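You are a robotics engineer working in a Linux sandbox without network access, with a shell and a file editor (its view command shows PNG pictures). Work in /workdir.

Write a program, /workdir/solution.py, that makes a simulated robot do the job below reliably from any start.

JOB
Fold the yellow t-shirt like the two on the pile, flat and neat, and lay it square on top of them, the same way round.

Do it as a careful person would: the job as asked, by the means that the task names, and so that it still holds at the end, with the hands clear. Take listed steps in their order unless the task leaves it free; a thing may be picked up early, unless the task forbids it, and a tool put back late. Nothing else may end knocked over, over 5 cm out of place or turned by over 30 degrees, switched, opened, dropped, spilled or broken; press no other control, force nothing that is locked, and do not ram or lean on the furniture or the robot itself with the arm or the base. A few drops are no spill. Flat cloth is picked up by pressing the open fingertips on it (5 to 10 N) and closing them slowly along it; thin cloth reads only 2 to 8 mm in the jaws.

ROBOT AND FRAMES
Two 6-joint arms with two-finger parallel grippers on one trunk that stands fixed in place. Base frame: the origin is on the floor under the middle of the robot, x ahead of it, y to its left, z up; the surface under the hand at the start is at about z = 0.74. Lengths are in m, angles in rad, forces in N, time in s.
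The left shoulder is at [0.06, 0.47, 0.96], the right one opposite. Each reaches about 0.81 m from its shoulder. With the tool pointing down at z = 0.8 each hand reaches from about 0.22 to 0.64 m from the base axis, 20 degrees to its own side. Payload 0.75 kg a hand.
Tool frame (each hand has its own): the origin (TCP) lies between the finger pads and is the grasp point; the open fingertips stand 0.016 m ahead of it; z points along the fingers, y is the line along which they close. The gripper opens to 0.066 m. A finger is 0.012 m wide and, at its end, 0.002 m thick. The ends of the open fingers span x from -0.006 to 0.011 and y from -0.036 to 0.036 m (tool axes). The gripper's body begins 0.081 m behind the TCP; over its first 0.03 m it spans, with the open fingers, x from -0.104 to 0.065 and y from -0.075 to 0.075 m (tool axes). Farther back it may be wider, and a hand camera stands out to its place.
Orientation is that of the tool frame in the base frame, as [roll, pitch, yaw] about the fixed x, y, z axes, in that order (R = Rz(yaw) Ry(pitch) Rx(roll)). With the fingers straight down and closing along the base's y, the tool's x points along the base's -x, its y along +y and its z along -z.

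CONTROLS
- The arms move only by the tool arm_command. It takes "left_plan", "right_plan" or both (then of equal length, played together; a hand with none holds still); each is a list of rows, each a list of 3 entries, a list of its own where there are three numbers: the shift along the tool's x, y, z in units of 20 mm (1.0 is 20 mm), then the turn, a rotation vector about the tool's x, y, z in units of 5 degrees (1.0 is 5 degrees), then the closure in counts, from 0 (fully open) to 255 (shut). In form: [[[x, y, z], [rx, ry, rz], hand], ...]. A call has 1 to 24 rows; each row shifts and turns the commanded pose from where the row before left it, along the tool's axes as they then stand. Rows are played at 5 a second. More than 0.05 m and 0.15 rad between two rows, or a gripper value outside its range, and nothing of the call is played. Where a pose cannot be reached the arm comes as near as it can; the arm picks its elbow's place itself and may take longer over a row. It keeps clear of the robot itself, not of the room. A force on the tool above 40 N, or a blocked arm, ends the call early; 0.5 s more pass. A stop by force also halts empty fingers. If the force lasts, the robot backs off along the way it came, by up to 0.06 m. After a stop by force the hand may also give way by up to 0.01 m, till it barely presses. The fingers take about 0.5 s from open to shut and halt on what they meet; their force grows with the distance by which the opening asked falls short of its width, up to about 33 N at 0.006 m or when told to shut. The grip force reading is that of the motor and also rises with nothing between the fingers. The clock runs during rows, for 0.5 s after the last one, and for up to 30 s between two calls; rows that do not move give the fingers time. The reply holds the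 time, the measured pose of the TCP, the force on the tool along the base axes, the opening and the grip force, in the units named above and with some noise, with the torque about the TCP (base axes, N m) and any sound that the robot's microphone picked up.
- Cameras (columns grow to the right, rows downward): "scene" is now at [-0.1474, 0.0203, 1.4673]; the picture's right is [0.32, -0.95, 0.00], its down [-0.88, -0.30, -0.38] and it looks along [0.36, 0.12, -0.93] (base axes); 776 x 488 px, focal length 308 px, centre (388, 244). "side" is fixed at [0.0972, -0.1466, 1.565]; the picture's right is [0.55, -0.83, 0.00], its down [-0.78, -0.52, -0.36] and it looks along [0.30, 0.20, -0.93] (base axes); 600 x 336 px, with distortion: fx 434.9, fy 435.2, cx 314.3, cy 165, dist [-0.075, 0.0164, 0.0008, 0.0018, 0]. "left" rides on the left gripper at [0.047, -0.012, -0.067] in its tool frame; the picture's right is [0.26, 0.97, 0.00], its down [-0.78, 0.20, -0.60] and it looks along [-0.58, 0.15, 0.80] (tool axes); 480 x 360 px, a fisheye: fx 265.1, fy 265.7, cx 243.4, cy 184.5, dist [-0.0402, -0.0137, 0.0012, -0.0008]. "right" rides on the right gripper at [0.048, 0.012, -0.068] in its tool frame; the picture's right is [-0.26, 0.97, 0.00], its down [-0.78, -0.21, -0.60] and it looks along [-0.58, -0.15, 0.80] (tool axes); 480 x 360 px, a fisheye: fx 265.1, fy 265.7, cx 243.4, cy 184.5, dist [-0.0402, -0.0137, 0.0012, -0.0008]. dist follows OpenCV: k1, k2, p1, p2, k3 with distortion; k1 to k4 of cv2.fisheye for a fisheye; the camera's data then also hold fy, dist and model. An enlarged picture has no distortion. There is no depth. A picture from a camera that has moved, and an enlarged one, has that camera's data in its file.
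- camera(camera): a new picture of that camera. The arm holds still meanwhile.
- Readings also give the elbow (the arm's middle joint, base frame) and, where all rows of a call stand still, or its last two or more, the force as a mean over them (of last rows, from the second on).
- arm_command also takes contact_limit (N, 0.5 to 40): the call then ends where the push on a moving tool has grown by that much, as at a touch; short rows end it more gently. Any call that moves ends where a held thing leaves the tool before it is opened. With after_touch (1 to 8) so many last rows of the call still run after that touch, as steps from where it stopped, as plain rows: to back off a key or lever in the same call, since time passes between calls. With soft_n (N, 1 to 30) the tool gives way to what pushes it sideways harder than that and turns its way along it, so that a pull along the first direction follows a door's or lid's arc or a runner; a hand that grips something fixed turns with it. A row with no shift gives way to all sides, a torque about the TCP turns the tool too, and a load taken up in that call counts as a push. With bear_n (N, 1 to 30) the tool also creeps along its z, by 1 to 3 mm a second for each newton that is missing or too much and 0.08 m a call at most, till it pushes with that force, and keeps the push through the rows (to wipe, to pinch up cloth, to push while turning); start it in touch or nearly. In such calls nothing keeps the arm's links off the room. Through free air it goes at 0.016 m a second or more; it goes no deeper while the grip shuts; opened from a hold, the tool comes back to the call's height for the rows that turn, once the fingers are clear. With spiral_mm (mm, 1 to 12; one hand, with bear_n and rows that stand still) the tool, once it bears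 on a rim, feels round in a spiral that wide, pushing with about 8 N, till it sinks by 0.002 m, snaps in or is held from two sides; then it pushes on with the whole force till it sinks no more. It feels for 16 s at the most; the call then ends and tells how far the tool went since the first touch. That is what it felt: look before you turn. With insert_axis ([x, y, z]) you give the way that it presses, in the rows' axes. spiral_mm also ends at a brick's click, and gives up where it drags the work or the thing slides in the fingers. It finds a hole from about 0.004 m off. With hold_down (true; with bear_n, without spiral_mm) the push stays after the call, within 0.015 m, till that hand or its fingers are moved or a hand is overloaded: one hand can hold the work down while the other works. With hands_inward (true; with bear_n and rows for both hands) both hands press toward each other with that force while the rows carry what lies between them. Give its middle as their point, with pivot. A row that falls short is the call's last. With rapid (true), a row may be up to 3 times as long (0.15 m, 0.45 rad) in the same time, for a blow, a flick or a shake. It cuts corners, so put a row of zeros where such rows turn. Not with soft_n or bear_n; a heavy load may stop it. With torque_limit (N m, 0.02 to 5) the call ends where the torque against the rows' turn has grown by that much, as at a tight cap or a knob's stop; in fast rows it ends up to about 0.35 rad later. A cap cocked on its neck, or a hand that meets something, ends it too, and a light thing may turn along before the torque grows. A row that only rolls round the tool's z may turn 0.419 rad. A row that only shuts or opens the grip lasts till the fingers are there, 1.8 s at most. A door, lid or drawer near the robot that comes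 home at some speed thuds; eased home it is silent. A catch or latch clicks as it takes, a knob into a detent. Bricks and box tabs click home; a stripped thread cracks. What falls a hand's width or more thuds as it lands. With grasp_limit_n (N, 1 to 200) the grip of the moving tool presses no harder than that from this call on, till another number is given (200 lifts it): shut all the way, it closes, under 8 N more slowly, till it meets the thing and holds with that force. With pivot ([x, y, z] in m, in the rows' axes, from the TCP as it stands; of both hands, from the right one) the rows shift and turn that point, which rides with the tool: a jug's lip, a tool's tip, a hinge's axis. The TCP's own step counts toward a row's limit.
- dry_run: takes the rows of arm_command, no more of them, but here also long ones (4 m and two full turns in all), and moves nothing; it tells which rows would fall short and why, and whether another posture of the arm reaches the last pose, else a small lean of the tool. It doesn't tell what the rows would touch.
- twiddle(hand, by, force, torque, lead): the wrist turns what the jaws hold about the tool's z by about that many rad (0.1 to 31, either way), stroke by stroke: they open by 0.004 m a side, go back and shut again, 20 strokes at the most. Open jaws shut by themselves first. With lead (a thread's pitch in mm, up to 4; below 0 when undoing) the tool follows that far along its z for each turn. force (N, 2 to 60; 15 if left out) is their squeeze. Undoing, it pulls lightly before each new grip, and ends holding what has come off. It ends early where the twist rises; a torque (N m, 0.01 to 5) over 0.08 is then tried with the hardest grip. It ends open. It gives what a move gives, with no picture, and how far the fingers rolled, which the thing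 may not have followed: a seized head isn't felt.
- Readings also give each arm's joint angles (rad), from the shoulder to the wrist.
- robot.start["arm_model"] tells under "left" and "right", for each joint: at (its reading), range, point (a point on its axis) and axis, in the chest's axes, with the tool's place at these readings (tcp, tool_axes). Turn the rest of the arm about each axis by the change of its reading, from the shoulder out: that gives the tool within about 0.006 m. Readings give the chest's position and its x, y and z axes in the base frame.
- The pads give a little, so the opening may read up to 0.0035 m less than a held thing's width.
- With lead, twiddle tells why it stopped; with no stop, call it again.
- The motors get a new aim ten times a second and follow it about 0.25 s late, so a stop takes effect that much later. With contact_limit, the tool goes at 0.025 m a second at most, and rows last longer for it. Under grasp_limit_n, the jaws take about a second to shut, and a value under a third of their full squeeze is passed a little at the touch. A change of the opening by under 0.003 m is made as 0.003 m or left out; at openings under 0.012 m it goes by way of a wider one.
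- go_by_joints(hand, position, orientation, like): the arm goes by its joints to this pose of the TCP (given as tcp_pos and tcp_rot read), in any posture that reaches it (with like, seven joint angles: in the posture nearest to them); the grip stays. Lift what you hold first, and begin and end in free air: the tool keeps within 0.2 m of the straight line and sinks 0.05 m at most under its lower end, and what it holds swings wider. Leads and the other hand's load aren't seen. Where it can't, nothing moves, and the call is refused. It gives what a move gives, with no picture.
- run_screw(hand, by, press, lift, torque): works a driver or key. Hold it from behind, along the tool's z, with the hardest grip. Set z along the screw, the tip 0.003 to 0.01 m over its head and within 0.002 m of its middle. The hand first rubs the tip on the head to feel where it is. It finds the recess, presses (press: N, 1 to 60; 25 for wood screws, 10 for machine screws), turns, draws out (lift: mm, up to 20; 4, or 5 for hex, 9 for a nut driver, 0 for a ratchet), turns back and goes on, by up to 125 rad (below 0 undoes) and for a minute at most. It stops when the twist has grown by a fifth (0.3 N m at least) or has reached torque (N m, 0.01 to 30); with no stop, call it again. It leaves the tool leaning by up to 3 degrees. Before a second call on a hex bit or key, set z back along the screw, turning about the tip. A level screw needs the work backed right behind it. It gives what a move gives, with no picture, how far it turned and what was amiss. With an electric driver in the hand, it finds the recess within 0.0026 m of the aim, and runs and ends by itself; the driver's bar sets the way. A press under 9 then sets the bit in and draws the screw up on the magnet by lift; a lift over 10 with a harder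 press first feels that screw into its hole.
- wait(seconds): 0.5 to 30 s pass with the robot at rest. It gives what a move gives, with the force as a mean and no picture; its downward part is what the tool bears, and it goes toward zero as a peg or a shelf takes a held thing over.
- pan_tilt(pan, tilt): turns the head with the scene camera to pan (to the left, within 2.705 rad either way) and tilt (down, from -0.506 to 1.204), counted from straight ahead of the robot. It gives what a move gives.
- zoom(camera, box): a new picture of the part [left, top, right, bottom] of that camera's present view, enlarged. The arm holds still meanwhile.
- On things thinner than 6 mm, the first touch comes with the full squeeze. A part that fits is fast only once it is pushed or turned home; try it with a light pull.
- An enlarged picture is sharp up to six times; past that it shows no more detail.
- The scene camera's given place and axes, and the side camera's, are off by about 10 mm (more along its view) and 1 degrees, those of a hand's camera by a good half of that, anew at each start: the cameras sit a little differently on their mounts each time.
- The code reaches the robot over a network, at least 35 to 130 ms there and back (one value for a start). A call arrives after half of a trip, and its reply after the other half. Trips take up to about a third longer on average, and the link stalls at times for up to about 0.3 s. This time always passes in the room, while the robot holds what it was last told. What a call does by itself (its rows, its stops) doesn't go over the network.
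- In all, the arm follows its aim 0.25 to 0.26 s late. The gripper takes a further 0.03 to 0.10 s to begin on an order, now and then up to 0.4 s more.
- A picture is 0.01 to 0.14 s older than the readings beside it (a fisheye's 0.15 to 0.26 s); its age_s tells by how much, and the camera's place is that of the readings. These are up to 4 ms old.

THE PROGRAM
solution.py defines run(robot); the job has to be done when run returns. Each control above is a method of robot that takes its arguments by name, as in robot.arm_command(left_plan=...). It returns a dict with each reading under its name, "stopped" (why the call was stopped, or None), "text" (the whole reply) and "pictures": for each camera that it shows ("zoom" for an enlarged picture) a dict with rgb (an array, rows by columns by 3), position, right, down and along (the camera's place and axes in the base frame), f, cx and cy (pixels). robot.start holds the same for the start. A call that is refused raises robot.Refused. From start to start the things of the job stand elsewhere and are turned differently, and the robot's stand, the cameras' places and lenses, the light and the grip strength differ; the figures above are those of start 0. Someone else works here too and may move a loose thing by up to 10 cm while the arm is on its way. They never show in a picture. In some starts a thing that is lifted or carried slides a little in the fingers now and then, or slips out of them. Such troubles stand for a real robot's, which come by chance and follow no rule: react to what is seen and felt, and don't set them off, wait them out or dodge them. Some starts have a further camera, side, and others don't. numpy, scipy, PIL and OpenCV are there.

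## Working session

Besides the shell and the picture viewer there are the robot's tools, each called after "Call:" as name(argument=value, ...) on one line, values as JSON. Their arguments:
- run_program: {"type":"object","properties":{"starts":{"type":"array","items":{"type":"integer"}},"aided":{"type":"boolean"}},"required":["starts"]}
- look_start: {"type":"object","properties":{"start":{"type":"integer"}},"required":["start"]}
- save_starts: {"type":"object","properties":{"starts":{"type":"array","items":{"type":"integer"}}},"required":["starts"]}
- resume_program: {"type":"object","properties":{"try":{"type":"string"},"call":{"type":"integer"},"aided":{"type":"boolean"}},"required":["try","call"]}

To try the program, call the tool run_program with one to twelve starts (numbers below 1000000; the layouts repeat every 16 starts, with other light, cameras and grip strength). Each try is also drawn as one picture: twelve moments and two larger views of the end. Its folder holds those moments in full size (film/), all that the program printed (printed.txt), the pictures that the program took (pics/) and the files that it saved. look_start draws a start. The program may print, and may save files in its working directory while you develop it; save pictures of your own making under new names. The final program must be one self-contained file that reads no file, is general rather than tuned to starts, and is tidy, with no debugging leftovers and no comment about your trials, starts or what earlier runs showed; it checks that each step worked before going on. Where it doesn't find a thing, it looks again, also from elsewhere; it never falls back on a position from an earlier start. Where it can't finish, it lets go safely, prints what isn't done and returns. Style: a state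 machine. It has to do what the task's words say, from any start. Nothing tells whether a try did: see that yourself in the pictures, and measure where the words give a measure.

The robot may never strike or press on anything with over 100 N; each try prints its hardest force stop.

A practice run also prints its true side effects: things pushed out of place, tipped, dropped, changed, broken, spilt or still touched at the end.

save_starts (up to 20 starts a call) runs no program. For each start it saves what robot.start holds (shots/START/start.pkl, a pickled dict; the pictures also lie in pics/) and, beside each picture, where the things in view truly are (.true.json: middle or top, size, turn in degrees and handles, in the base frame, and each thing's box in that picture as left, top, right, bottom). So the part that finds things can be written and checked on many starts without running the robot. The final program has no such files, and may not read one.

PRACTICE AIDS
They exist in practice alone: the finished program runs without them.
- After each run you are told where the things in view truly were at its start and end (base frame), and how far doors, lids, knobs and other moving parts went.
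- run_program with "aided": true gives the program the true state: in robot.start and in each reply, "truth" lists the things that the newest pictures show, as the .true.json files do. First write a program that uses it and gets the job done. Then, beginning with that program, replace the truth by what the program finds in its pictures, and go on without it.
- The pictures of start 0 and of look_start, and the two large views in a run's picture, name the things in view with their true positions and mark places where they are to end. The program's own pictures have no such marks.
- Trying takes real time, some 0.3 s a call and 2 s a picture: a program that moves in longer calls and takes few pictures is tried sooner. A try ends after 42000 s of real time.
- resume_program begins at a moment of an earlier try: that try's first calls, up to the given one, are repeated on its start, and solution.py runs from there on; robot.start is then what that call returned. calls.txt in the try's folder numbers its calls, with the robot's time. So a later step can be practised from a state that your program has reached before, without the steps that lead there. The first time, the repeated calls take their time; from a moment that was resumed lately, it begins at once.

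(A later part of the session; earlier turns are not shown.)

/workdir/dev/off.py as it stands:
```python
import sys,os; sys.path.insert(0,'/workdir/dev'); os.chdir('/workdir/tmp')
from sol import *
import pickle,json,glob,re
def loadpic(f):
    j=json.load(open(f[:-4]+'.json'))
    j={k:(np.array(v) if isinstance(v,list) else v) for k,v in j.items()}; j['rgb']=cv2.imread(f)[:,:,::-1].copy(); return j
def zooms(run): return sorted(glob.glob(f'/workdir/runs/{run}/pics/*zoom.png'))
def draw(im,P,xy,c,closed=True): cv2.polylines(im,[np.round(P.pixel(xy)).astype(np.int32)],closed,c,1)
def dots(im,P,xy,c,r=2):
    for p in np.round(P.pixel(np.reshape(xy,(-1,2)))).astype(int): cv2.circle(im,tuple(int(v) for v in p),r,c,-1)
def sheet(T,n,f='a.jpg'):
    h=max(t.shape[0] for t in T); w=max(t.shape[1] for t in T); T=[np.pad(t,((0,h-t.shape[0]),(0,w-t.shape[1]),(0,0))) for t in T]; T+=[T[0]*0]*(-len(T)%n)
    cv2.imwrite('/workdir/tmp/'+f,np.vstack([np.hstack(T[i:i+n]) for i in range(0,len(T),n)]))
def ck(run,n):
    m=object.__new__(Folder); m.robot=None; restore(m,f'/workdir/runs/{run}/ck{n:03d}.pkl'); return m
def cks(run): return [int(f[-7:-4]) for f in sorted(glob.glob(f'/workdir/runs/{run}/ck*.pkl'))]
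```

```bash
cd /workdir; cat dev/src/d_shirt.py dev/src/z_debug.py
```

```text
# ---------------------------------------------------------------- the shirt

# Its pattern, in a Frame whose origin lies between the collar's tips.
HALF_WIDTH, LENGTH, ARMPIT = 0.145, 0.385, 0.16
COLLAR_TIP = 0.047
SHOULDER_END = np.array([0.115, 0.04])
SLEEVE_END = np.array([0.2, 0.13])
UPPER_HALF = np.array([[0.0, 0.004], [COLLAR_TIP, -0.002], [0.06, 0.011], [0.14, 0.048], [0.22, 0.097], [0.182, 0.166]])
SLEEVE_AXIS = 0.5
CREASE, HALF_LENGTH = 0.075, 0.195              # where the long creases start at the shoulders, and the cross fold
HEM_GRIP = 0.127
SIDES = (1, -1)

Match = namedtuple("Match", "frame score")


def pattern_of(halves):
    """Points along the outline with their outward normals, from each side's lines of corners.

    The lines are given as for the side with positive u, and run from the collar toward the hem.
    """
    points, normals = [], []
    for side, lines in halves.items():
        for line in lines:
            for start, end in zip(line, line[1:]):
                way = np.subtract(end, start)
                count = max(round(np.linalg.norm(way) / 0.008), 1)
                points += [(start + way * (i + 0.5) / count) * [side, 1] for i in range(count)]
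                normals += [-left_of(unit(way)) * [side, 1]] * count
    return np.array(points), np.array(normals)


HEM_PATTERN = pattern_of({side: [[(HALF_WIDTH, LENGTH - 0.12), (HALF_WIDTH, LENGTH), (0.0, LENGTH)]] for side in SIDES})
UPPER_PATTERN = pattern_of({side: [UPPER_HALF] for side in SIDES})


def find_print(plan, outline):
    """The blue of the print on the shirt's chest: blue patches that lie within the yellow outline's hull."""
    hull = plan.fill(cv2.convexHull(outline.astype(np.float32))[:, 0])
    inner = cv2.erode(hull.astype(np.uint8), disc(0.006 / plan.cell))
    labels, count = ndimage.label(blue_mask(plan))
    shares = ndimage.mean(inner, labels, np.arange(1, count + 1)) if count else []
    return np.isin(labels, np.flatnonzero(np.asarray(shares) > 0.5) + 1).astype(np.uint8)


def from_line(values):
    """How far evenly spaced values lie from the straight line that most of them follow."""
    slope, offset = siegelslopes(values)
    return values - offset - slope * np.arange(len(values))


def far_fold(plan, frame, side, stations):
    """The u of a strip's edge on one side at stations along it, from the parts that no arm hides; or None."""
    u, v = np.meshgrid(np.arange(0.0, 0.2, 0.001), np.arange(0.06, LENGTH - 0.01, 0.01))
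    places = frame.world(np.dstack([side * u, v]))
    yellow = plan.read(yellow_mask(plan).astype(float), places) > 0.5
    green = plan.read(plan.rgb[..., 1].astype(float), places)
    edge = (yellow * u).max(1)
    beyond = (u > edge[:, None] + 0.004) & (u < edge[:, None] + 0.02)
    seen = (edge > 0) & (np.where(beyond, green, 255).min(1) > 0.45 * np.median(green[:, -20:]))
    if seen.sum() < 8:
        return None
    slope, offset = siegelslopes(edge[seen], v[seen, 0])
    return side * (offset + slope * stations)


class Shirt:
    """The yellow shirt as one picture shows it."""

    def __init__(self, plan):
        self.plan = plan
        yellow = yellow_mask(plan)
        outline = plan.world(largest_contour(yellow))
        if area_of(outline) < 0.005:
            raise NotFound("the yellow shirt is not in view")
        motif = find_print(plan, outline)
        self.shows_print = motif.sum() * plan.cell ** 2 > 1e-4
        self.print_centre = plan.xy[motif > 0].mean(0) if self.shows_print else np.zeros(2)  #D
        near = cv2.dilate(motif, disc(0.02 / plan.cell))
        outline = plan.world(largest_contour(
            yellow | near & cv2.morphologyEx(yellow | motif, cv2.MORPH_CLOSE, disc(0.02 / plan.cell))))
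        self.area = area_of(outline)
        self.mask = plan.fill(outline)
        self.outline = resampled(outline)
        self.centre = plan.xy[self.mask].mean(0)
        self.distance = plan.cell * (ndimage.distance_transform_edt(~self.mask)
                                     - ndimage.distance_transform_edt(self.mask))

    def _fit(self, pattern, poses, slack):
        """For each pose of a pattern, the share of its points that lie on an edge facing their way."""
        v = np.stack([np.cos(poses[:, 2]), np.sin(poses[:, 2])], -1)[:, None]
        u = v[..., ::-1] * [-1, 1]
        points = poses[:, None, :2] + pattern[0][:, :1] * u + pattern[0][:, 1:] * v
        normals = pattern[1][:, :1] * u + pattern[1][:, 1:] * v
        outer, inner = (self.plan.read(self.distance, points + normals * step) for step in (0.003, -0.003))
        misfit = np.hypot((outer + inner) / 2, 2 * np.minimum(outer - inner - 0.003, 0))
        return np.exp(-(misfit / slack) ** 2).mean(1)

    def match(self, pattern):
        """The frame in which a pattern fits the outline best."""
        middle = pattern[0].mean(0)
        pattern = (pattern[0] - middle, pattern[1])
        normals = outward_normals(self.outline, 8)[::2]
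        poses = []
        for point, normal in zip(pattern[0][::3], pattern[1][::3]):
            angles = np.arctan2(normals[:, 1], normals[:, 0]) - angle_of(normal[::-1])
            v = heading(angles).T
            poses.append(np.column_stack([self.outline[::2] - point[0] * v[:, ::-1] * [-1, 1] - point[1] * v, angles]))
        poses = np.vstack(poses)
        steps = np.stack(np.meshgrid(*[np.arange(-2, 3)] * 3), -1).reshape(-1, 3)
        matches = []
        for pose in poses[np.argsort(-self._fit(pattern, poses, 0.012))[:12]]:
            for size in (0.004, 0.002, 0.0007):
                tried = pose + steps * [size, size, 8 * size]
                shares = self._fit(pattern, tried, 0.008)
                pose = tried[shares.argmax()]
            frame = Frame(pose[:2], heading(pose[2]))
            matches.append(Match(Frame(frame.world(-middle), frame.v), shares.max()))
        return max(matches, key=lambda match: match.score)

    def collar(self, axis):
        """The frame between the collar's two tips, near the top of another frame's axis, and how far they stand out."""
        points = axis.local(self.outline)
        bulge = ((self.outline - (np.roll(self.outline, 6, 0) + np.roll(self.outline, -6, 0)) / 2)
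                 * outward_normals(self.outline, 6)).sum(1)
        near = np.flatnonzero((points[:, 1] < points[np.abs(points[:, 0]) < 0.07, 1].min() + 0.03) & (np.abs(points[:, 0]) < 0.1))
        first, second = (a.ravel() for a in np.meshgrid(near, near))
        apart, middle = points[second] - points[first], (points[first] + points[second]) / 2
        fits = (np.abs(apart[:, 0] - 2 * COLLAR_TIP) < 0.017) & (np.abs(apart[:, 1]) < 0.022) & (np.abs(middle[:, 0]) < 0.04)
        scores = fits * np.sqrt(np.maximum(bulge[first], 0) * np.maximum(bulge[second], 0))
        return Match(Frame(axis.world(middle[scores.argmax()]), axis.v), scores.max())

    def side_edge(self, frame, side, low, high):
        """How far out the outline lies on one side, at stations along the shirt."""
        u, v = frame.local(self.outline).T
        return np.array([np.max(side * u[np.abs(v - station) < 0.005], initial=-1.0)
                         for station in np.arange(low, high + 1e-6, 0.01)])

    def end_edge(self, frame, end, u):
        """Where the outline crosses the line u, at the collar's end (-1) or the hem's (1)."""
        across, v = frame.local(self.outline).T
        return end * np.max(end * v[np.abs(across - u) < 0.003], initial=-1.0)

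    def far_ends(self):
        """The two points of a heap that lie farthest apart, the nearer first, each with the way it sticks out.

        On the side away from the camera the outline is that of raised cloth, which truly lies nearer.
        """
        camera = self.plan.view.position
        slant = (self.outline - camera[:2]) / (camera[2] - TABLE_Z)
        facing = (outward_normals(self.outline, 8) * slant).sum(1) / np.linalg.norm(slant, axis=1)
        points = self.outline - slant * (0.028 * np.maximum(facing, 0) ** 1.5)[:, None]
        gaps = np.linalg.norm(points[:, None] - points, axis=-1)
        ends = sorted(np.unravel_index(gaps.argmax(), gaps.shape), key=lambda i: points[i, 0])
        return [(points[i], self.way_out(self.outline[i])) for i in ends]

    def way_out(self, end):
        """The way in which the cloth sticks out at a point of its outline."""
        cloth = self.plan.xy[self.mask]
        return unit(end - cloth[np.linalg.norm(cloth - end, axis=1) < 0.04].mean(0))

    def sleeve_end(self, frame, side):
        """The middle of what lies farthest out along one sleeve."""
        points = frame.local(self.outline)
        extent = points @ [side * np.cos(SLEEVE_AXIS), np.sin(SLEEVE_AXIS)] - (points[:, 1] > ARMPIT + 0.05)
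        extent -= 3 * np.maximum(HALF_WIDTH + 0.01 - side * points[:, 0], 0)
        near = np.linalg.norm(points - points[extent.argmax()], axis=1) < 0.07
        return frame.world(points[near & (extent > extent.max() - 0.008)].mean(0))

    def has_moved(self, plan):
        """Whether a newer picture, with the hands in it, shows yellow cloth where there was none."""
        lit = plan.rgb[..., 1] > 0.45 * np.median(self.plan.rgb[self.mask, 1])
        seen = plan.xy[(yellow_mask(plan) > 0) & lit]
        return (self.plan.read(self.distance, seen) > 0.008).sum() * plan.cell ** 2 > 0.0006
import time as _time, os as _os, pickle as _pickle
np.set_printoptions(precision=3, suppress=True, linewidth=200)
_t0 = _time.time(); _logf = open('log.txt', 'a'); _shots = []
def log(*a): print(*a, file=_logf, flush=True)
def log_move(arms, rows):
    r = arms.reading
    log(f"  . t={r['time_s']} real={_time.time()-_t0:.0f} n={len(rows)}", *[f"{h[0]}:{arms.measured(h).tip} lag{np.round(arms.lag(h)*1000).astype(int)} F{np.round(r[h+'_ft_force']).astype(int)} o={r[h+'_opening']*1000:.1f}" for h in rows[0]])
def log_truth(reply, tag=''):
    t = [x for x in reply.get('truth') or [] if 'own_corners' in x]
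    if 'PILES' in globals(): log('   piles', [(x['name'][:8], x['centre'], x.get('yaw')) for x in reply.get('truth') or [] if 'own_corners' not in x])
    if t: log('   truth', tag, t[0]['own_corners'], t[0]['neck'], 'open', t[0]['lies_open'], 'top', t[0]['top_z'], 'corners', [c[:2] for c in t[0]['corners']])
    b = [x for x in reply.get('truth') or [] if 'blue' in x['name']]
    if t and b and np.linalg.norm(np.subtract(t[0]['centre'], b[0]['centre'])) < 0.09:
        f = Frame(b[0]['centre'][:2], -heading(np.radians(b[0]['yaw'] + 90)))
        log('   TRUE on pile: corners', (1000 * f.local(t[0]['corners'])).round().tolist(), 'centre', (1000 * f.local(t[0]['centre'])).round(), 'neck', (1000 * f.local(t[0]['neck'])).round(), 'own', (1000 * f.local(t[0]['own_corners'])).round().tolist(), 'top', t[0]['top_z'], 'pile', b[0]['centre'], b[0]['yaw'])
def keep(rgb, tag='', S=390):
    im = np.ascontiguousarray(rgb[:, :, ::-1]); cv2.imwrite(f'v{len(_shots):02d}_{tag.split(" ")[0]}.jpg', im); k = min(S/im.shape[1], S/im.shape[0])
    im = cv2.resize(im, None, fx=k, fy=k, interpolation=cv2.INTER_AREA)[:S, :S]
    o = np.zeros((S, S, 3), np.uint8); o[:im.shape[0], :im.shape[1]] = im
    cv2.putText(o, f"{len(_shots)} {tag}", (3, 14), 0, .48, (255, 0, 0), 2); _shots.append(o)
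    t = _shots + [o*0]*(-len(_shots) % 4)
    cv2.imwrite('mont0.jpg', np.vstack([np.hstack(t[i:i+4]) for i in range(0, len(t), 4)]))
def dump(name, obj): _pickle.dump(obj, open(name + '.pkl', 'wb'))
def start_no():
    import re; return int(re.search(r'start(\d+)', _os.getcwd()).group(1))
class Counted:
    def __init__(s, r, n=0): s.r = r; s.start = r.start; s.n = n; s.last = r.start; s.Refused = getattr(r, 'Refused', Exception)
    def __getattr__(s, k):
        def f(**kw):
            out = getattr(s.r, k)(**kw); s.n += 1; s.last = out; return out
        return f
def show(m, tag=None):
    P = m.shirt.plan; im = P.rgb.copy()
    if m.pile: cv2.polylines(im, [np.round(P.pixel(m.pile.corners())).astype(np.int32)], True, (255, 0, 0), 1)
    keep(im, tag or m.state_name); log_truth(m.robot.last, 'look')
def checkpoint(m, state):
    m.state_name = state.__name__; n = getattr(m.robot, 'n', 0)
    log(f"STATE {state.__name__} call={n} t={m.arms.reading['time_s']} real={_time.time()-_t0:.0f}")
    def plain(x):
        if isinstance(x, Waypoint): return ('Waypoint', tuple(x))
        if isinstance(x, (Frame, Box, Shirt, Plan, View, Arms)): return (type(x).__name__, {k: plain(v) for k, v in vars(x).items() if k not in ('robot', 'xy')})
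        if isinstance(x, dict): return {k: plain(v) for k, v in x.items()}
        return x
    dump(f'ck{n:03d}', {k: plain(v.__name__ if k == 'lookout' else v) for k, v in vars(m).items() if k not in ('robot', 'head_poses', 'first')})
def restore(m, path):
    def rich(x):
        if isinstance(x, tuple) and len(x) == 2 and isinstance(x[0], str):
            if x[0] == 'Waypoint': return Waypoint(*x[1])
            o = object.__new__(globals()[x[0]]); vars(o).update(rich(x[1]))
            if x[0] == 'Plan':
                st = (o.count - np.arange(2*o.count))*o.cell; o.xy = np.stack(np.meshgrid(o.centre[0]+st, o.centre[1]+st, indexing='ij'), -1)
            return o
        if isinstance(x, dict): return {k: rich(v) for k, v in x.items()}
        return x
    vars(m).update(rich(_pickle.load(open(path, 'rb')))); m.arms.robot = m.robot
    if isinstance(getattr(m, 'lookout', 0), str): m.lookout = getattr(m, m.lookout)
    return getattr(m, m.state_name, None)

class Still:
    """answers moves with the present reading, to rebuild the commanded pose after a resume"""
    def __init__(s, r): s.r = r
    def arm_command(s, **k): return s.r
def resumed(robot, run, n, ck=None):
    c = Counted(robot, n); m = Folder(c) if 'left_tcp_pos' in robot.start else None
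    if m is None: c.start = c.wait(seconds=.5); m = Folder(c)
    reading = c.start; state = restore(m, f'/workdir/runs/{run}/ck{(n if ck is None else ck):03d}.pkl'); m.arms.reading = reading
    return m, state
def go(m, state, stop=(), limit=60):
    global checkpoint
    plain, t0 = checkpoint, m.arms.reading['time_s']
    def checkpoint(m, state):
        plain(m, state)
        if state.__name__ in stop or m.arms.reading['time_s'] > t0 + limit: raise KeyboardInterrupt
    m.first = state
    try: m.run()
    except KeyboardInterrupt: pass
    except Exception:
        import traceback; log(traceback.format_exc())

def log_packet(m):
    f = m.pile.frame; S = m.shirt
    log("   packet edges L", (1000 * S.side_edge(f, -1, -0.07, 0.07)[::2]).round(), "R", (1000 * S.side_edge(f, 1, -0.07, 0.07)[::2]).round(), "ends", [[round(1000 * S.end_edge(f, e, u)) for u in (-.06, 0, .06)] for e in (-1, 1)], "print", (1000 * f.local(S.print_centre)).round())
def variant():
    k = int(open('/workdir/tmp/cnt').read()); open('/workdir/tmp/cnt', 'w').write(str(k + 1)); log('VARIANT', k); return k

def hand_views(m, grips):
    if 'HAND_VIEWS' not in globals(): return
    out = {h: (m.robot.camera(camera=h)['pictures'][h], tuple(m.arms.measured(h)), m.arms.offset[h]) for h in grips}
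    dump(f'hv{m.robot.n:03d}', dict(views=out, outline=m.shirt.outline, state=m.state_name))
```

```bash
cd /workdir; cat dev/src/b_camera.py dev/src/c_scene.py; cat dev/x_par.py dev/x_var.py dev/x_run.py dev/x_e.py dev/build.py dev/show.sh
```

```text
# ---------------------------------------------------------------- camera

class View:
    """A picture with its camera, whose place and axes carry the correction found for them."""

    def __init__(self, picture, correction=np.zeros(6)):
        self.picture = picture
        self.rgb = picture["rgb"]
        self.position = np.asarray(picture["position"]) + correction[:3]
        axes = np.array([picture["right"], picture["down"], picture["along"]], float)
        self.axes = Rotation.from_rotvec(correction[3:]).apply(axes)
        self.focal = picture["f"]
        self.centre = np.array([picture["cx"], picture["cy"]])

    def pixel(self, points):
        seen = (np.asarray(points) - self.position) @ self.axes.T
        return self.centre + self.focal * seen[..., :2] / seen[..., 2:]

    def pixels_per_metre(self, point):
        return self.focal / ((point - self.position) @ self.axes[2])

    def ray(self, pixels):
        return self.axes[2] + (np.asarray(pixels) - self.centre) / self.focal @ self.axes[:2]

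    def place(self, pixels, height):
        """Where pixels lie on the level that is so high over the table."""
        ray = self.ray(pixels)
        return self.position[:2] + ray[..., :2] * (TABLE_Z + height - self.position[2]) / ray[..., 2:]

    def sample(self, points):
        """The colours at a grid of points; black where the picture does not reach."""
        pixels = self.pixel(points).astype(np.float32)
        return cv2.remap(self.rgb, pixels[..., 0], pixels[..., 1], cv2.INTER_LINEAR)


class Plan:
    """A picture redrawn as seen from straight above, on one level over the table."""

    def __init__(self, view, centre, half, cell, height=0.005):
        self.view, self.centre, self.cell = view, np.asarray(centre, float), cell
        self.count = int(half / cell)
        steps = (self.count - np.arange(2 * self.count)) * cell
        self.xy = np.stack(np.meshgrid(centre[0] + steps, centre[1] + steps, indexing="ij"), -1)
        self.rgb = view.sample(np.dstack([self.xy, np.full(self.xy.shape[:2], TABLE_Z + height)]))

    def world(self, pixels):
        return self.centre + (self.count - np.asarray(pixels)[..., ::-1]) * self.cell

    def pixel(self, xy):
        return (self.count - (np.asarray(xy)[..., :2] - self.centre) / self.cell)[..., ::-1]

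    def read(self, image, xy):
        column, row = np.moveaxis(self.pixel(xy), -1, 0)
        return ndimage.map_coordinates(image, [row, column], order=1, mode="nearest")

    def fill(self, polygon):
        mask = np.zeros(self.xy.shape[:2], np.uint8)
        return cv2.fillPoly(mask, [np.round(self.pixel(polygon)).astype(np.int32)], 1) > 0


def find_fingertip(view, hand):
    """The pixel of the shut fingers' point, a dark wedge near where the hand is read; or None."""
    cell, reach, radius = 0.0005, 160, 50
    expected = view.pixel(hand.tip)
    ahead = unit(expected - view.pixel(hand.tip - 0.03 * hand.rot.apply(UP)))
    axes = np.array([ahead, left_of(ahead)]) * cell * view.pixels_per_metre(hand.tip)
    grid = np.stack(np.meshgrid(*[np.arange(-reach, reach + 1)] * 2), -1)
    pixels = (expected + grid @ axes).astype(np.float32)
    patch = cv2.remap(view.rgb, pixels[..., 0], pixels[..., 1], cv2.INTER_LINEAR, borderMode=cv2.BORDER_REPLICATE)
    bright = patch.max(2)
    dark = (bright < 0.55 * np.median(bright[:, reach:])).astype(np.uint8)
    outline = largest_contour(cv2.morphologyEx(dark, cv2.MORPH_OPEN, np.ones((3, 3), np.uint8)))
    if not len(outline):
        return None
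    dark = cv2.fillPoly(np.zeros(dark.shape, np.float32), [outline], 1.0)
    x, y = np.meshgrid(*[np.arange(-radius, radius + 1)] * 2)
    distance, bearing = np.hypot(x, y), np.degrees(np.abs(np.arctan2(y, x)))
    inside, around = (distance <= radius) & (bearing > 160), (distance <= radius) & (bearing < 135)
    weights = (inside / inside.sum() - 3 * around / around.sum()) / (0.5 + distance / radius)
    fit = cv2.filter2D(dark, -1, (weights / weights[inside].sum()).astype(np.float32))[radius:-radius, radius:-radius]
    if fit.max() < 0.75:
        return None
    best = max(grid[radius:-radius, radius:-radius][fit >= 0.75], key=lambda place: place[0])
    point = grid[(np.linalg.norm(grid - best, axis=-1) < radius) & (dark > 0)]
    return expected + (point[point[:, 0] >= point[:, 0].max() - 3].mean(0) - [1, 0]) @ axes


def solve_camera(sightings):
    """The camera's correction and each hand's own offset, from four or more sightings that agree; or None.

    A sighting is (hand, tip, picture, pixel).
    """
    def misfit(x, used):
        errors = []
        for hand, tip, picture, pixel in used:
            view = View(picture, x[:6])
            offset = x[6:8] if hand == "left" else x[8:]
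            errors += list((view.pixel(tip + np.r_[offset, 0]) - pixel) / view.pixels_per_metre(tip) / 0.002)
        return np.r_[errors, x[:3] / 0.012, x[3:6] / 0.02, x[6:] / 0.004]

    for count in range(len(sightings), 3, -1):
        fit = min((least_squares(misfit, np.zeros(10), x_scale=0.01, args=(used,))
                   for used in itertools.combinations(sightings, count)), key=lambda fit: fit.cost)
        log("   camera", count, fit.x, f"cost {fit.cost:.1f} worst {np.abs(fit.fun[:-10]).max() * 2:.1f} mm")  #D
        if np.abs(fit.fun[:-10]).max() < 2.5 and fit.cost < 20:
            return fit.x[:6], {"left": fit.x[6:8], "right": fit.x[8:]}
    return None
# ---------------------------------------------------------------- what lies on the table

def colour_logs(rgb, blur=0.8):
    return np.log(cv2.GaussianBlur(rgb.astype(np.float32), (0, 0), blur) + 8).transpose(2, 0, 1)


def disc(radius):
    return cv2.getStructuringElement(cv2.MORPH_ELLIPSE, (2 * int(radius) + 1,) * 2)


def largest_contour(mask):
    contours = cv2.findContours(mask.astype(np.uint8), cv2.RETR_EXTERNAL, cv2.CHAIN_APPROX_NONE)[0]
    return max(contours, key=cv2.contourArea)[:, 0] if contours else np.zeros((0, 2), np.int32)


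def area_of(outline):
    return cv2.contourArea(outline.astype(np.float32)) if len(outline) > 2 else 0.0


def find_table(plan):
    """The table top as a convex polygon: the largest bright region without an edge in it."""
    _, green, blue = colour_logs(plan.rgb)
    shade = green + blue
    smooth = np.hypot(cv2.Sobel(shade, -1, 1, 0), cv2.Sobel(shade, -1, 0, 1)) < 0.7
    smooth &= (blue_mask(plan) == 0) & (green > np.percentile(green, 85) - 0.7)
    smooth = cv2.morphologyEx(smooth.astype(np.uint8), cv2.MORPH_OPEN, disc(3))
    labels, count = ndimage.label(smooth & (plan.xy[..., 0] > DECK_X))
    if not count:
        return None
    light = ndimage.sum(np.exp(2 * green), labels, np.arange(1, count + 1))
    top = (labels == light.argmax() + 1) & (green > np.median(green[labels == light.argmax() + 1]) - 0.45)
    top = cv2.dilate(cv2.morphologyEx(top.astype(np.uint8), cv2.MORPH_OPEN, disc(3)), disc(2))
    hull = cv2.approxPolyDP(cv2.convexHull(largest_contour(top)), 1.0, True)[:, 0]
    table = plan.world(hull)
    return table if area_of(table) > 0.2 else None


def yellow_mask(plan):
    """What is yellower than the table around it, which itself turns yellowish in strong light."""
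    red, green, blue = colour_logs(plan.rgb)
    yellow = 2 * green - red - blue
    small = cv2.resize(yellow, None, fx=plan.cell / 0.008, fy=plan.cell / 0.008, interpolation=cv2.INTER_AREA)
    bare = (small < 0.33) & (small > -0.02)
    for _ in range(3):
        weight = cv2.GaussianBlur(bare.astype(np.float32), (0, 0), 5)
        level = cv2.GaussianBlur(small * bare, (0, 0), 5) / (weight + 1e-3)
        bare &= small < level + 0.1
    excess = yellow - cv2.resize(level, yellow.shape[::-1])
    margin = np.where(plan.rgb[..., 1] > 248, 0.17, 0.27)
    return cv2.morphologyEx((excess > margin).astype(np.uint8), cv2.MORPH_OPEN, disc(1))


def blue_mask(plan):
    red, _, blue = colour_logs(plan.rgb)
    return cv2.morphologyEx((blue - red > 0.12).astype(np.uint8), cv2.MORPH_OPEN, disc(1))


def resampled(outline, step=0.003):
    """A closed outline with evenly spaced points, running counter-clockwise."""
    if cv2.contourArea(outline.astype(np.float32), oriented=True) < 0:
        outline = outline[::-1]
    closed = ndimage.gaussian_filter1d(outline, 1.0, axis=0, mode="wrap")
    closed = np.vstack([closed, closed[:1]])
    run = np.r_[0, np.cumsum(np.linalg.norm(np.diff(closed, axis=0), axis=1))]
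    marks = np.arange(0, run[-1], step)
    return np.stack([np.interp(marks, run, column) for column in closed.T], 1)


def outward_normals(outline, span=3):
    tangent = np.roll(outline, -span, axis=0) - np.roll(outline, span, axis=0)
    return np.stack([tangent[:, 1], -tangent[:, 0]], 1) / (np.linalg.norm(tangent, axis=1)[:, None] + 1e-9)


def true_outline(plan, outline, thickness):
    """A thick thing's outline without what its rounded edge hides behind it in a slanted view."""
    normals = outward_normals(outline, 5)
    slant = ((outline - plan.view.position[:2]) * normals).sum(1) / (plan.view.position[2] - TABLE_Z)
    return outline - normals * (thickness / 2 * (np.hypot(1, slant) - 1))[:, None]


def extent_of(outline, frame):
    """The lowest and the highest (u, v) of an outline, without its small bumps."""
    return np.percentile(frame.local(outline), [6, 94], axis=0)


class Box:
    """The rectangle that a folded garment fills; its frame lies in the middle."""

    def __init__(self, outline, along):
        turns = angle_of(along) + np.radians(np.arange(-45, 45, 0.5))
        normals = outward_normals(outline, 6)
        bearings = np.arctan2(normals[:, 1], normals[:, 0])
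        votes = np.exp(-(wrap(bearings - turns[:, None], np.pi / 2) / 0.15) ** 2).sum(1)
        frame = Frame(outline.mean(0), heading(turns[votes.argmax()]))
        low, high = extent_of(outline, frame)
        self.frame = Frame(frame.world((low + high) / 2), frame.v)
        self.size = high - low
        self.outline = outline

    def corners(self, margin=0.0):
        return self.frame.world(np.array([[-1, -1], [1, -1], [1, 1], [-1, 1]]) * (self.size / 2 + margin))


def find_pile(view, centre, half, cell):
    """The top shirt of the pile; its collar is at the end with cut corners and a seam on top."""
    plan = Plan(view, centre, half, cell, 0.75 * PILE_HEIGHT)
    outline = plan.world(largest_contour(blue_mask(plan)))
    if not 0.022 < area_of(outline) < 0.055:
        return None
    outline = true_outline(plan, resampled(outline), PILE_HEIGHT / 2)
    box = Box(outline, [1, 0])
    green = colour_logs(plan.rgb, 0.0015 / cell)[1]
    seams = np.abs(cv2.Laplacian(green, -1))
    inner = plan.fill(box.corners(-0.02))
    gaps = cKDTree(outline).query(box.corners())[0]
    gaps = gaps + np.roll(gaps, -1)
    ends = (box.corners() + np.roll(box.corners(), -1, axis=0)) / 2
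    lines = np.array([seams[inner & (np.linalg.norm(plan.xy - end, axis=-1) < 0.055)].mean() for end in ends])
    log("   pile ends", 1000 * gaps, lines / lines.mean())  #D
    return Box(outline, box.frame.origin - ends[(gaps * lines).argmax()])

LIMIT=130
VARIANTS={}
_checkpoint=checkpoint
def checkpoint(m,state):
    _checkpoint(m,state)
    t=m.arms.reading['time_s']
    if t>LIMIT and state.__name__ in ('open_heap','hang_by_sleeves','hang_by_hem','hang_by_crease') or t>LIMIT+70: raise KeyboardInterrupt
def run(robot):
    globals().update(VARIANTS.get(start_no(),{}))
    try: Folder(Counted(robot)).run()
    except BaseException:
        import traceback; log(traceback.format_exc()[-900:])
def run(robot):
    m,s=resumed(robot,'025_start45',46); k=variant()
    V=[dict(width=.066,v=.188,depth=.028),dict(depth=.033),dict(twist=.22),dict(pitch=.45),dict(pitch=-.3)][k]; log(V)
    try:
        A=m.arms; pile=m.pile.frame; frame=m.frame; grips={}; S=sides_for(frame.v)
        for hand, side in S.items():
            edge = m.shirt.side_edge(frame, side, HALF_LENGTH - 0.01, HALF_LENGTH + 0.01).mean()
            grips[hand] = fold_grip(frame.world([side * (edge - V.get('depth',.023)), V.get('v',HALF_LENGTH)]), frame.v, -side * frame.u)._replace(width=V.get('width',.052))
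        m.pinch(grips)
        m.span = np.linalg.norm(grips["left"].meet - grips["right"].meet) + 0.012
        rots={h:Rotation.from_rotvec(UP*own*V.get('twist',0))*A.aim[h].rot*Rotation.from_rotvec([0,-V.get('pitch',0),0]) for h,own in zip(HANDS,SIDES)}
        log({h:r.apply(UP) for h,r in rots.items()})
        mid=(grips["left"].meet+grips["right"].meet)/2
        A.move({h:[Waypoint(at(mid+S[h]*frame.u*m.span/2,.06)),Waypoint(at(mid+S[h]*frame.u*m.span/2,.14),rots[h]),Waypoint(at(mid+S[h]*frame.u*m.span/2,.27))] for h in HANDS})
        keep(m.zoom_on(m.frame.world([0, .2]), 0.14, 0.17).rgb, "packet")
        turn = Rotation.from_rotvec(UP * wrap(angle_of(pile.v) - angle_of(m.frame.v)))
        laying = {hand: [Waypoint(at(pile.world([side * m.span / 2, v]), PILE_HEIGHT + height), turn * rots[hand])
                         for v, height in STACK] for hand, side in sides_for(pile.v).items()}
        A.move({h:laying[h][:1] for h in HANDS}); A.move({h:laying[h][1:] for h in HANDS},.15)
        keep(m.zoom_on(pile.origin, 0.15, 0.06).rgb, "laid")
        m.let_go({hand: side * pile.u for hand, side in sides_for(pile.v).items()}, sweep=0.045, opening=0.03)
        go(m,m.check_pile,(),20)
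    except Exception:
        import traceback; log(traceback.format_exc())
"""build.py final | dev [extra.py]  -> solution.py ;  lib -> dev/sol.py"""
import sys,glob,re
mode=sys.argv[1]
parts=[open(f).read() for f in sorted(glob.glob('/workdir/dev/src/[a-y]*.py'))]
src='\n\n'.join(parts)
if mode=='final':
    src=''.join(l for l in src.splitlines(True) if not l.rstrip().endswith('#D'))
else:
    src+='\n\n'+open('/workdir/dev/src/z_debug.py').read()
    for f in sys.argv[2:]: src+='\n\n'+open(f).read()
compile(src,'solution.py','exec')
open('/workdir/dev/sol.py' if mode=='lib' else '/workdir/solution.py','w').write(src)
#!/bin/bash
# show.sh RUN : short logs of all its starts
for d in /workdir/runs/$1_*; do echo "=== ${d##*/}"; grep -v "^  \. " $d/log.txt | grep -v "pile ends\|pinch left\|pinch right\|truth look\|  option\|  spot" | sed 's/ real=[0-9]*//; s/^STATE /|/; s/  */ /g' | cut -c1-300 | tr '\n' ' ' | sed 's/|assess/\n|assess/g; s/|check_/\n|check_/g; s/|stretch/\n|stretch/g'; echo; done
```

```bash
cd /workdir; cat tmp/j.py; python3 tmp/j.py 038_start97 | tail -14 | cut -c1-220; grep -n "STATE\|FAILED" runs/038_start97/log.txt | tail -12; grep -h "   strip \[" runs/038_*/log.txt | cut -c1-60
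```

```text
import sys; sys.path.insert(0,'/workdir/dev')
from off import *
for run in sys.argv[1:]:
  print(run)
  for n in cks(run):
    m=ck(run,n); r=m.arms.reading
    k=[k for k in r if 'joint' in k]
    print(n,m.state_name.ljust(15),*[np.round(r[x],2) for x in k], np.round(r['left_elbow'],2))
39 tuck_sides      [ 0.69  0.79  0.    0.55 -0.11  0.93  0.19] [ 1.38  0.69  0.    0.56 -0.52  1.78  1.24] [ 3.14 -2.79] [ 1.74 -4.19] [0.26 0.31 1.13]
45 check_strip     [ 0.7   1.18  0.    0.44 -0.17  0.81  0.27] [ 1.21  0.74  0.    1.18 -0.    1.26  1.21] [ 3.32 -2.79] [ 1.74 -4.19] [0.29 0.28 1.02]
46 release         [ 0.69  1.06  0.    0.85 -0.18  0.65  0.27] [ 1.21  0.66  0.    1.28 -0.01  1.22  1.18] [ 3.32 -2.79] [ 1.74 -4.19] [0.28 0.28 1.06]
47 check_strip     [ 0.65  0.94  0.    1.09 -0.15  0.58  0.21] [ 1.19  0.57  0.    1.37 -0.01  1.23  1.17] [ 3.14 -2.79] [ 1.74 -4.19] [0.28 0.3  1.09]
51 fetch_pile      [-0.56 -0.67  0.    2.3   0.26  1.45 -1.29] [-0.52 -0.73  0.    2.35  0.29  1.44 -1.23] [ 1.74 -4.36] [ 4.19 -1.74] [-0.06  0.4   1.23]
54 check_strip     [-0.56 -0.67  0.    2.3   0.26  1.45 -1.29] [ 0.1   0.21  0.    1.78  0.52  0.92 -1.16] [ 4.19 -1.92] [-0.06  0.4   1.23]
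58 take_strip      [-0.56 -0.67  0.    2.3   0.26  1.45 -1.29] [-0.52 -0.71  0.    2.32  0.3   1.43 -1.24] [ 1.74 -4.36] [ 4.19 -1.74] [-0.06  0.4   1.23]
61 release         [ 0.5   0.64  0.    1.8   0.96  0.68 -1.91] [ 0.83  0.89  0.    1.33  0.92  0.55 -1.41] [ 1.05 -4.89] [ 4.36 -1.57] [0.26 0.36 1.16]
62 check_strip     [ 0.46  0.56  0.    1.85  0.91  0.73 -1.88] [ 0.79  0.78  0.    1.45  0.92  0.56 -1.44] [ 1.05 -4.89] [ 4.36 -1.57] [0.25 0.38 1.18]
66 take_strip      [-0.5  -0.7   0.    2.32  0.3   1.43 -1.23] [-0.55 -0.71  0.    2.34  0.31  1.44 -1.28] [ 1.74 -4.19] [ 4.19 -1.74] [-0.07  0.4   1.23]
70 lay_on_pile     [ 0.52  0.64  0.    1.75  0.92  0.71 -1.86] [ 0.84  0.84  0.    1.4   0.92  0.49 -1.36] [ 1.22 -4.89] [ 4.36 -1.57] [0.26 0.36 1.16]
80 check_pile      [ 1.01  0.7   0.    1.41  1.2   0.22 -1.32] [-0.06  0.58  0.    1.73  1.    1.52 -2.37] [ 1.74 -4.36] [ 5.41 -0.7 ] [0.19 0.27 1.15]
83 return_pile     [-0.52 -0.72  0.    2.33  0.3   1.44 -1.25] [-0.53 -0.71  0.    2.32  0.31  1.45 -1.25] [ 1.74 -4.19] [ 4.19 -1.74] [-0.07  0.39  1.23]
89 finish          [-0.52 -0.72  0.    2.32  0.3   1.44 -1.25] [-0.54 -0.7   0.    2.33  0.3   1.44 -1.26] [ 1.74 -4.19] [ 4.19 -1.74] [-0.07  0.39  1.23]
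80:STATE check_strip call=54 t=77.3 real=1098
90:STATE take_strip call=58 t=79.5 real=1105
95:   FAILED stopped in row 3 (left hand): the force on the tool passed its limit at 53 N (the readings are from after the stop); the commanded pose is now the measured one
96:STATE recover call=61 t=84.7 real=1128
97:STATE release call=61 t=84.7 real=1128
99:STATE check_strip call=62 t=88.7 real=1225
109:STATE take_strip call=66 t=92.0 real=1244
114:STATE lay_on_pile call=70 t=100.6 real=1387
122:STATE check_pile call=80 t=110.2 real=1618
127:STATE finish call=83 t=113.8 real=1628
128:STATE return_pile call=83 t=113.8 real=1628
136:STATE finish call=89 t=127.3 real=1694
   strip [0.149 0.382] [0.65  0.096] [-1.     0.017] ends 0.
   strip [0.149 0.384] [0.65  0.096] [-1.     0.017] ends 0.
   strip [0.174 0.377] [ 0.626 -0.022] [-0.927  0.375] ends 
   strip [0.174 0.378] [ 0.626 -0.022] [-0.927  0.375] ends 
   strip [0.161 0.371] [0.647 0.097] [-1.    -0.026] ends 0.
   strip [0.15  0.373] [0.634 0.09 ] [-0.999  0.044] ends 0.
   strip [0.149 0.373] [0.634 0.09 ] [-0.999  0.044] ends 0.
   strip [0.166 0.381] [0.65  0.101] [-0.995 -0.105] ends 0.
   strip [0.161 0.384] [0.646 0.128] [-0.983 -0.182] ends 0.
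   strip [0.157 0.386] [0.651 0.13 ] [-0.982 -0.191] ends 0.
   strip [0.157 0.385] [0.651 0.13 ] [-0.982 -0.191] ends -0
   strip [0.154 0.386] [0.647 0.071] [-0.998  0.07 ] ends 0.
   strip [0.155 0.378] [0.626 0.09 ] [-1.     0.017] ends 0.
   strip [0.155 0.378] [0.626 0.09 ] [-1.     0.017] ends 0.
   strip [0.162 0.379] [0.638 0.094] [-1.  0.] ends 0.018 0.
   strip [0.149 0.375] [0.614 0.082] [-0.999  0.052] ends 0.
   strip [0.149 0.375] [0.613 0.082] [-0.999  0.052] ends 0.
   strip [0.155 0.364] [0.607 0.065] [-0.995  0.105] ends 0.
   strip [0.162 0.373] [0.647 0.113] [-0.998  0.061] ends 0.
   strip [0.166 0.379] [0.662 0.129] [-0.999  0.035] ends 0.
   strip [0.168 0.378] [0.67  0.133] [-1.     0.026] ends 0.
   strip [0.157 0.375] [0.654 0.089] [-0.999  0.035] ends 0.
```

```bash
cd /workdir; tail -32 runs/038_start97/log.txt | cut -c1-230; cat dev/mock.py
```

```text
   edge [72. 76. 72. 72. 72. 71. 70. 72. 76. 78.]
   strip collar 0.010031832101218222 [-0.014  0.005] print [-0.008  0.097]
   bumps 0.009 off middle 0.014
STATE take_strip call=66 t=92.0 real=1244
   pinch left meet [0.419 0.135] place [0.413 0.135] cost 0.46 fingers [-0.059 -0.562 -0.825] y [ 0.995 -0.105  0.   ] right meet [0.409 0.04 ] place [0.403 0.04 ] cost 0.47 fingers [ 0.067  0.641 -0.765] y [-0.995  0.105 -0.   ]
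  . t=95.9 real=1251 n=14 l:[0.408 0.138 0.791] lag[-5  3  6] F[-8  5  3] o=58.7 r:[0.399 0.04  0.791] lag[-4 -1  6] F[-8 -8  4] o=58.0
  . t=97.7 real=1290 n=3 l:[0.42  0.128 0.757] lag[ 4 -5 19] F[-8  6 23] o=58.2 r:[0.404 0.045 0.754] lag[-1  4 16] F[-6 -8 11] o=57.7
  . t=100.6 real=1387 n=9 l:[0.416 0.133 0.764] lag[-6  0 -6] F[10 -6 -8] o=6.2 r:[0.407 0.039 0.762] lag[-4 -2 -8] F[ 6  8 -9] o=6.7
STATE lay_on_pile call=70 t=100.6 real=1387
  . t=102.4 real=1430 n=6 l:[0.412 0.137 0.999] lag[ -7  -2 -11] F[ 1 -3 -5] o=6.2 r:[0.402 0.036 0.998] lag[ -6   4 -12] F[ 3  4 -7] o=6.7
   pile ends [29.345 32.892 37.314 33.767] [0.831 0.891 1.569 0.709]
   pile ends [28.312 32.965 37.993 33.34 ] [0.757 0.852 1.701 0.691]
   pile again [ 0. -0.]
  . t=105.1 real=1504 n=9 l:[ 0.567 -0.11   0.97 ] lag[-4 -2 -3] F[-15  17  -3] o=5.3 r:[ 0.601 -0.208  0.978] lag[-4  3  5] F[-21  -1  -1] o=6.7
  . t=108.3 real=1578 n=12 l:[ 0.398 -0.164  0.809] lag[ 5  2 -3] F[ 4 -4 -1] o=5.3 r:[ 0.421 -0.263  0.805] lag[-5  6  1] F[10  2 -5] o=6.7
  . t=110.2 real=1618 n=6 l:[ 0.377 -0.12   0.87 ] lag[ -3   4 -22] F[ 0 -3 -7] o=30.4 r:[ 0.437 -0.309  0.881] lag[-4  2 -3] F[ 3  0 -6] o=29.7
STATE check_pile call=80 t=110.2 real=1618
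  . t=113.8 real=1625 n=15 l:[0.232 0.497 1.007] lag[-8 -3 -3] F[-4 -2 -6] o=30.4 r:[ 0.238 -0.497  1.009] lag[-2  3 -1] F[ 1  0 -6] o=32.7
   truth look [[0.502, -0.143, 0.789], [0.525, -0.22, 0.798], [0.499, -0.138, 0.811], [0.478, -0.239, 0.79]] [0.542, -0.167, 0.782] open 0.24 top 0.823 corners [[0.357, -0.167], [0.404, -0.296], [0.561, -0.254], [0.55, -0.123]]
   result size [-0.01   0.012] low [0.004 0.006] high [-0.006  0.018] turn 7.0 out 0.014
   packet edges L [57. 65. 86. 83. 82. 80. 73. 73.] R [72. 86. 86. 81. 76. 71. 70. 68.] ends [[-70, -72, -71], [108, 112, 99]] print [10. -3.]
STATE finish call=83 t=113.8 real=1628
STATE return_pile call=83 t=113.8 real=1628
  . t=118.6 real=1637 n=20 r:[ 0.432 -0.061  0.77 ] lag[-4  2 10] F[3 4 2] o=59.8
  . t=122.0 real=1680 n=14 r:[ 0.471 -0.228  0.742] lag[-7  3 -5] F[11 11 -6] o=59.8
  . t=124.8 real=1688 n=11 r:[ 0.461 -0.181  0.938] lag[-4  1 -2] F[ 9 10 -1] o=59.8
  . t=127.3 real=1692 n=10 l:[0.233 0.498 1.009] lag[-7 -2 -1] F[-1  0 -1] o=30.4 r:[ 0.237 -0.5    1.004] lag[-3  0 -6] F[ 0 -1 -5] o=31.7
   truth look [[0.542, -0.265, 0.789], [0.556, -0.344, 0.798], [0.539, -0.259, 0.811], [0.508, -0.358, 0.79]] [0.58, -0.292, 0.783] open 0.24 top 0.822 corners [[0.394, -0.274], [0.428, -0.407], [0.589, -0.381], [0.591, -0.248]]
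   TRUE on pile: corners [[-68.0, 105.0], [69.0, 102.0], [80.0, -61.0], [-49.0, -92.0]] centre [ 0. 26.] neck [ -9. -72.] own [[-44.0, -41.0], [36.0, -37.0], [-50.0, -39.0], [39.0, 13.0]] top 0.822 pile [0.512, -0.317, 0.77] -77.0
   home [-0.001 -0.002] -3.500000000000011
STATE finish call=89 t=127.3 real=1694
  . t=128.6 real=1696 n=2 l:[0.233 0.498 1.009] lag[-7 -2 -1] F[-2 -1 -1] o=30.4 r:[ 0.237 -0.499  1.005] lag[-3  1 -5] F[ 0  1 -6] o=31.7
"""kinematic mock: checks row limits, reach and python errors; the shirt is a polygon set by state"""
import sys; sys.path.insert(0,'/workdir/dev')
from off import *
import sol
HALF=np.array([(.025,.004),(.046,0),(.056,.011),(.14,.048),(.215,.1),(.18,.165),(.145,.165),(.145,.385)]); FOLD=np.array([(.025,.009),(.046,0),(.056,.013),(.07,.03),(.075,.385)])
CORN=np.vstack([HALF[:-1],[(.085,.385)]]); MIRROR=int(os.environ.get('MIRROR',0))
def shape(a,b): return np.vstack([a,b[::-1]*[-1,1]])
UPS=np.array([(.025,.009),(.046,0),(.056,.013),(.13,.035),(.215,.04),(.19,.11),(.145,.11),(.145,.31)])
CAM=dict(position=np.array([-.119,0,1.493]),right=np.array([0,-1.,0]),down=np.array([-.7513,0,-.66]),along=np.array([.66,0,-.7513]),f=308.,cx=388.,cy=244.)
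class Mock:
    class Refused(Exception): pass
    def __init__(s,n):
        s.table,s.pile,s.poly=pickle.load(open('layouts.pkl','rb'))[n]; s.h=.004; s.print=None; s.t=0
        s.p={h:np.array([.33,y,1.02]) for h,y in zip(HANDS,(.11,-.15))}; s.R={h:tool_rotation(0) for h in HANDS}; s.o={h:.066 for h in HANDS}; s.start=s.reply(); s.worst=1; s.gap=1; s.hit={}
    def reply(s,**k):
        r=dict(stopped=None,text='',time_s=round(s.t,1),**k)
        for h in HANDS: r.update({h+'_tcp_pos':s.p[h].copy(),h+'_tcp_rot':s.R[h].as_euler('xyz'),h+'_opening':max(s.o[h],.003),h+'_ft_force':[0,0,0]})
        return r
    def pan_tilt(s,**k): return s.reply()
    def wait(s,seconds): return s.reply()
    def arm_command(s,**k):
        plans={h:k[h+'_plan'] for h in HANDS if h+'_plan' in k}; n=len(list(plans.values())[0]); assert n<=24 and all(len(p)==n for p in plans.values()); s.t+=.2*n+.6; m=3 if k.get('rapid') else 1
        for i in range(n):
            for h,p in plans.items():
                d,w,g=p[i]; assert np.linalg.norm(d)*.02<=.05*m and np.linalg.norm(w)*np.radians(5)<=.15*m and 0<=g<=255,(d,w,g)
                s.p[h]=s.p[h]+s.R[h].apply(d)*.02; s.R[h]=s.R[h]*Rotation.from_rotvec(np.array(w)*np.radians(5)); s.o[h]=.066*(1-g/255)
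                s.worst=min(s.worst,reach_margin(h,s.tip(h),s.R[h]))
                H=hand_points(s.tip(h),s.R[h]); box=Box(s.pile,[1,0]).corners()
                for name,d in(('deck',np.minimum(DECK_X-H[:,0],DECK_Z-H[:,2]).max()),('table',(TABLE_Z-H[:,2]).max()),('pile',np.minimum(depth_in(box,H),TABLE_Z+.045-H[:,2]).max())):
                    if d>0: s.hit[name,s.state,h]=round(max(s.hit.get((name,s.state,h),0),d),3)
            s.gap=min(s.gap,hands_gap(*[(s.tip(h),s.R[h]) for h in HANDS]))
        return s.reply()
    def tip(s,h): return s.p[h]+s.R[h].apply(FINGERTIP)
    def render(s,c):
        c=dict(c,rgb=np.full((488,776,3),(70,50,45),np.uint8)); v=View(c)
        def fill(P,col): cv2.fillPoly(c['rgb'],[np.round(v.pixel(P)*16).astype(np.int32)],col,cv2.LINE_AA,4)
        fill([at(p,0) for p in s.table],(200,155,110)); fill([at(p,.03) for p in s.pile],(90,125,175)); B=Box(s.pile,[-1,0]).frame; fill([at(B.world([.04*np.cos(a),-.085+.04*np.sin(a)]),.03) for a in np.linspace(0,np.pi,9)],(70,100,150)); fill([at(p,s.h) for p in s.poly],(215,180,55))
        if s.print is not None: fill([at(s.print+.02*heading(a),s.h) for a in range(6)],(50,60,130))
        for h in HANDS:
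            if s.o[h]<.001 and s.state=='survey': fill(s.tip(h)+s.R[h].apply([[0,0,0],[0,.04,-.07],[0,-.04,-.07]]),(40,40,40))
        return c
    def camera(s,camera): return s.reply(pictures={'scene':s.render(CAM)})
    def zoom(s,camera,box):
        k=min(776/(box[2]-box[0]),488/(box[3]-box[1])); return s.reply(pictures={'zoom':s.render(dict(CAM,f=308*k,cx=388+(388-(box[0]+box[2])/2)*k,cy=244+(244-(box[1]+box[3])/2)*k))})
def play(n):
    r=Mock(n); r.state=None; seq=[]
    def ck(m,state):
        prev,new=r.state,state.__name__; r.state=m.state_name=new; seq.append(new); log('STATE',new,r.t)
        if new=='recover': raise KeyboardInterrupt
        if new=='tuck_sides': m.span=.35
        if prev=='lay_open':
            f=Frame(m.spot.world([0,.06]),-m.spot.v); H=HALF.copy(); H[-1,1]=.27
            r.poly=f.world(shape(H,H)); r.print=None if MIRROR else f.world([0,.08])
        if prev=='hang_by_hem': r.poly=m.spot.world(shape(HALF,HALF)); r.print=m.spot.world([0,.08])
        if prev=='stretch_crease': r.f=m.spot; r.poly=r.f.world(shape(FOLD,FOLD)); r.print=r.f.world([0,.08])
        if new=='fetch_pile': r.home=r.pile; r.pile=r.pile+fetching_shift(m.table,m.pile); print('  shift',fetching_shift(m.table,m.pile))
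        if prev=='lay_on_pile': r.poly=r.pile; r.h=.05; r.print=r.pile.mean(0)
    push=Folder.push_pile
    def pushing(m,goal):
        push(m,goal)
        if r.state=='return_pile': r.pile=r.poly=r.home; r.print=r.pile.mean(0)
    Folder.push_pile=pushing
    sol.checkpoint=ck; c=Counted(r)
    try: Folder(c).run()
    except KeyboardInterrupt: pass
    Folder.push_pile=push
    print(n,f't={r.t:.0f} reach {r.worst:.4f} gap {r.gap:.3f}',' '.join(x[:6] for x in seq[5:]),r.hit, np.round(getattr(r,'f',Frame([0,0],[1,0])).origin,2),np.round(getattr(r,'f',Frame([0,0],[1,0])).v,2))
if __name__=='__main__':
    sol.keep=lambda *a,**k:None
    Folder.excess_widths=lambda m:np.zeros(2)
    for a in sys.argv[1:]:
        if '=' in a: k,v=a.split('='); setattr(sol,k,eval(v) if v[0] in 'TF0123456789.' else v)
        else: open('log.txt','a').write(f'=== {a}\n'); play(int(a))
```

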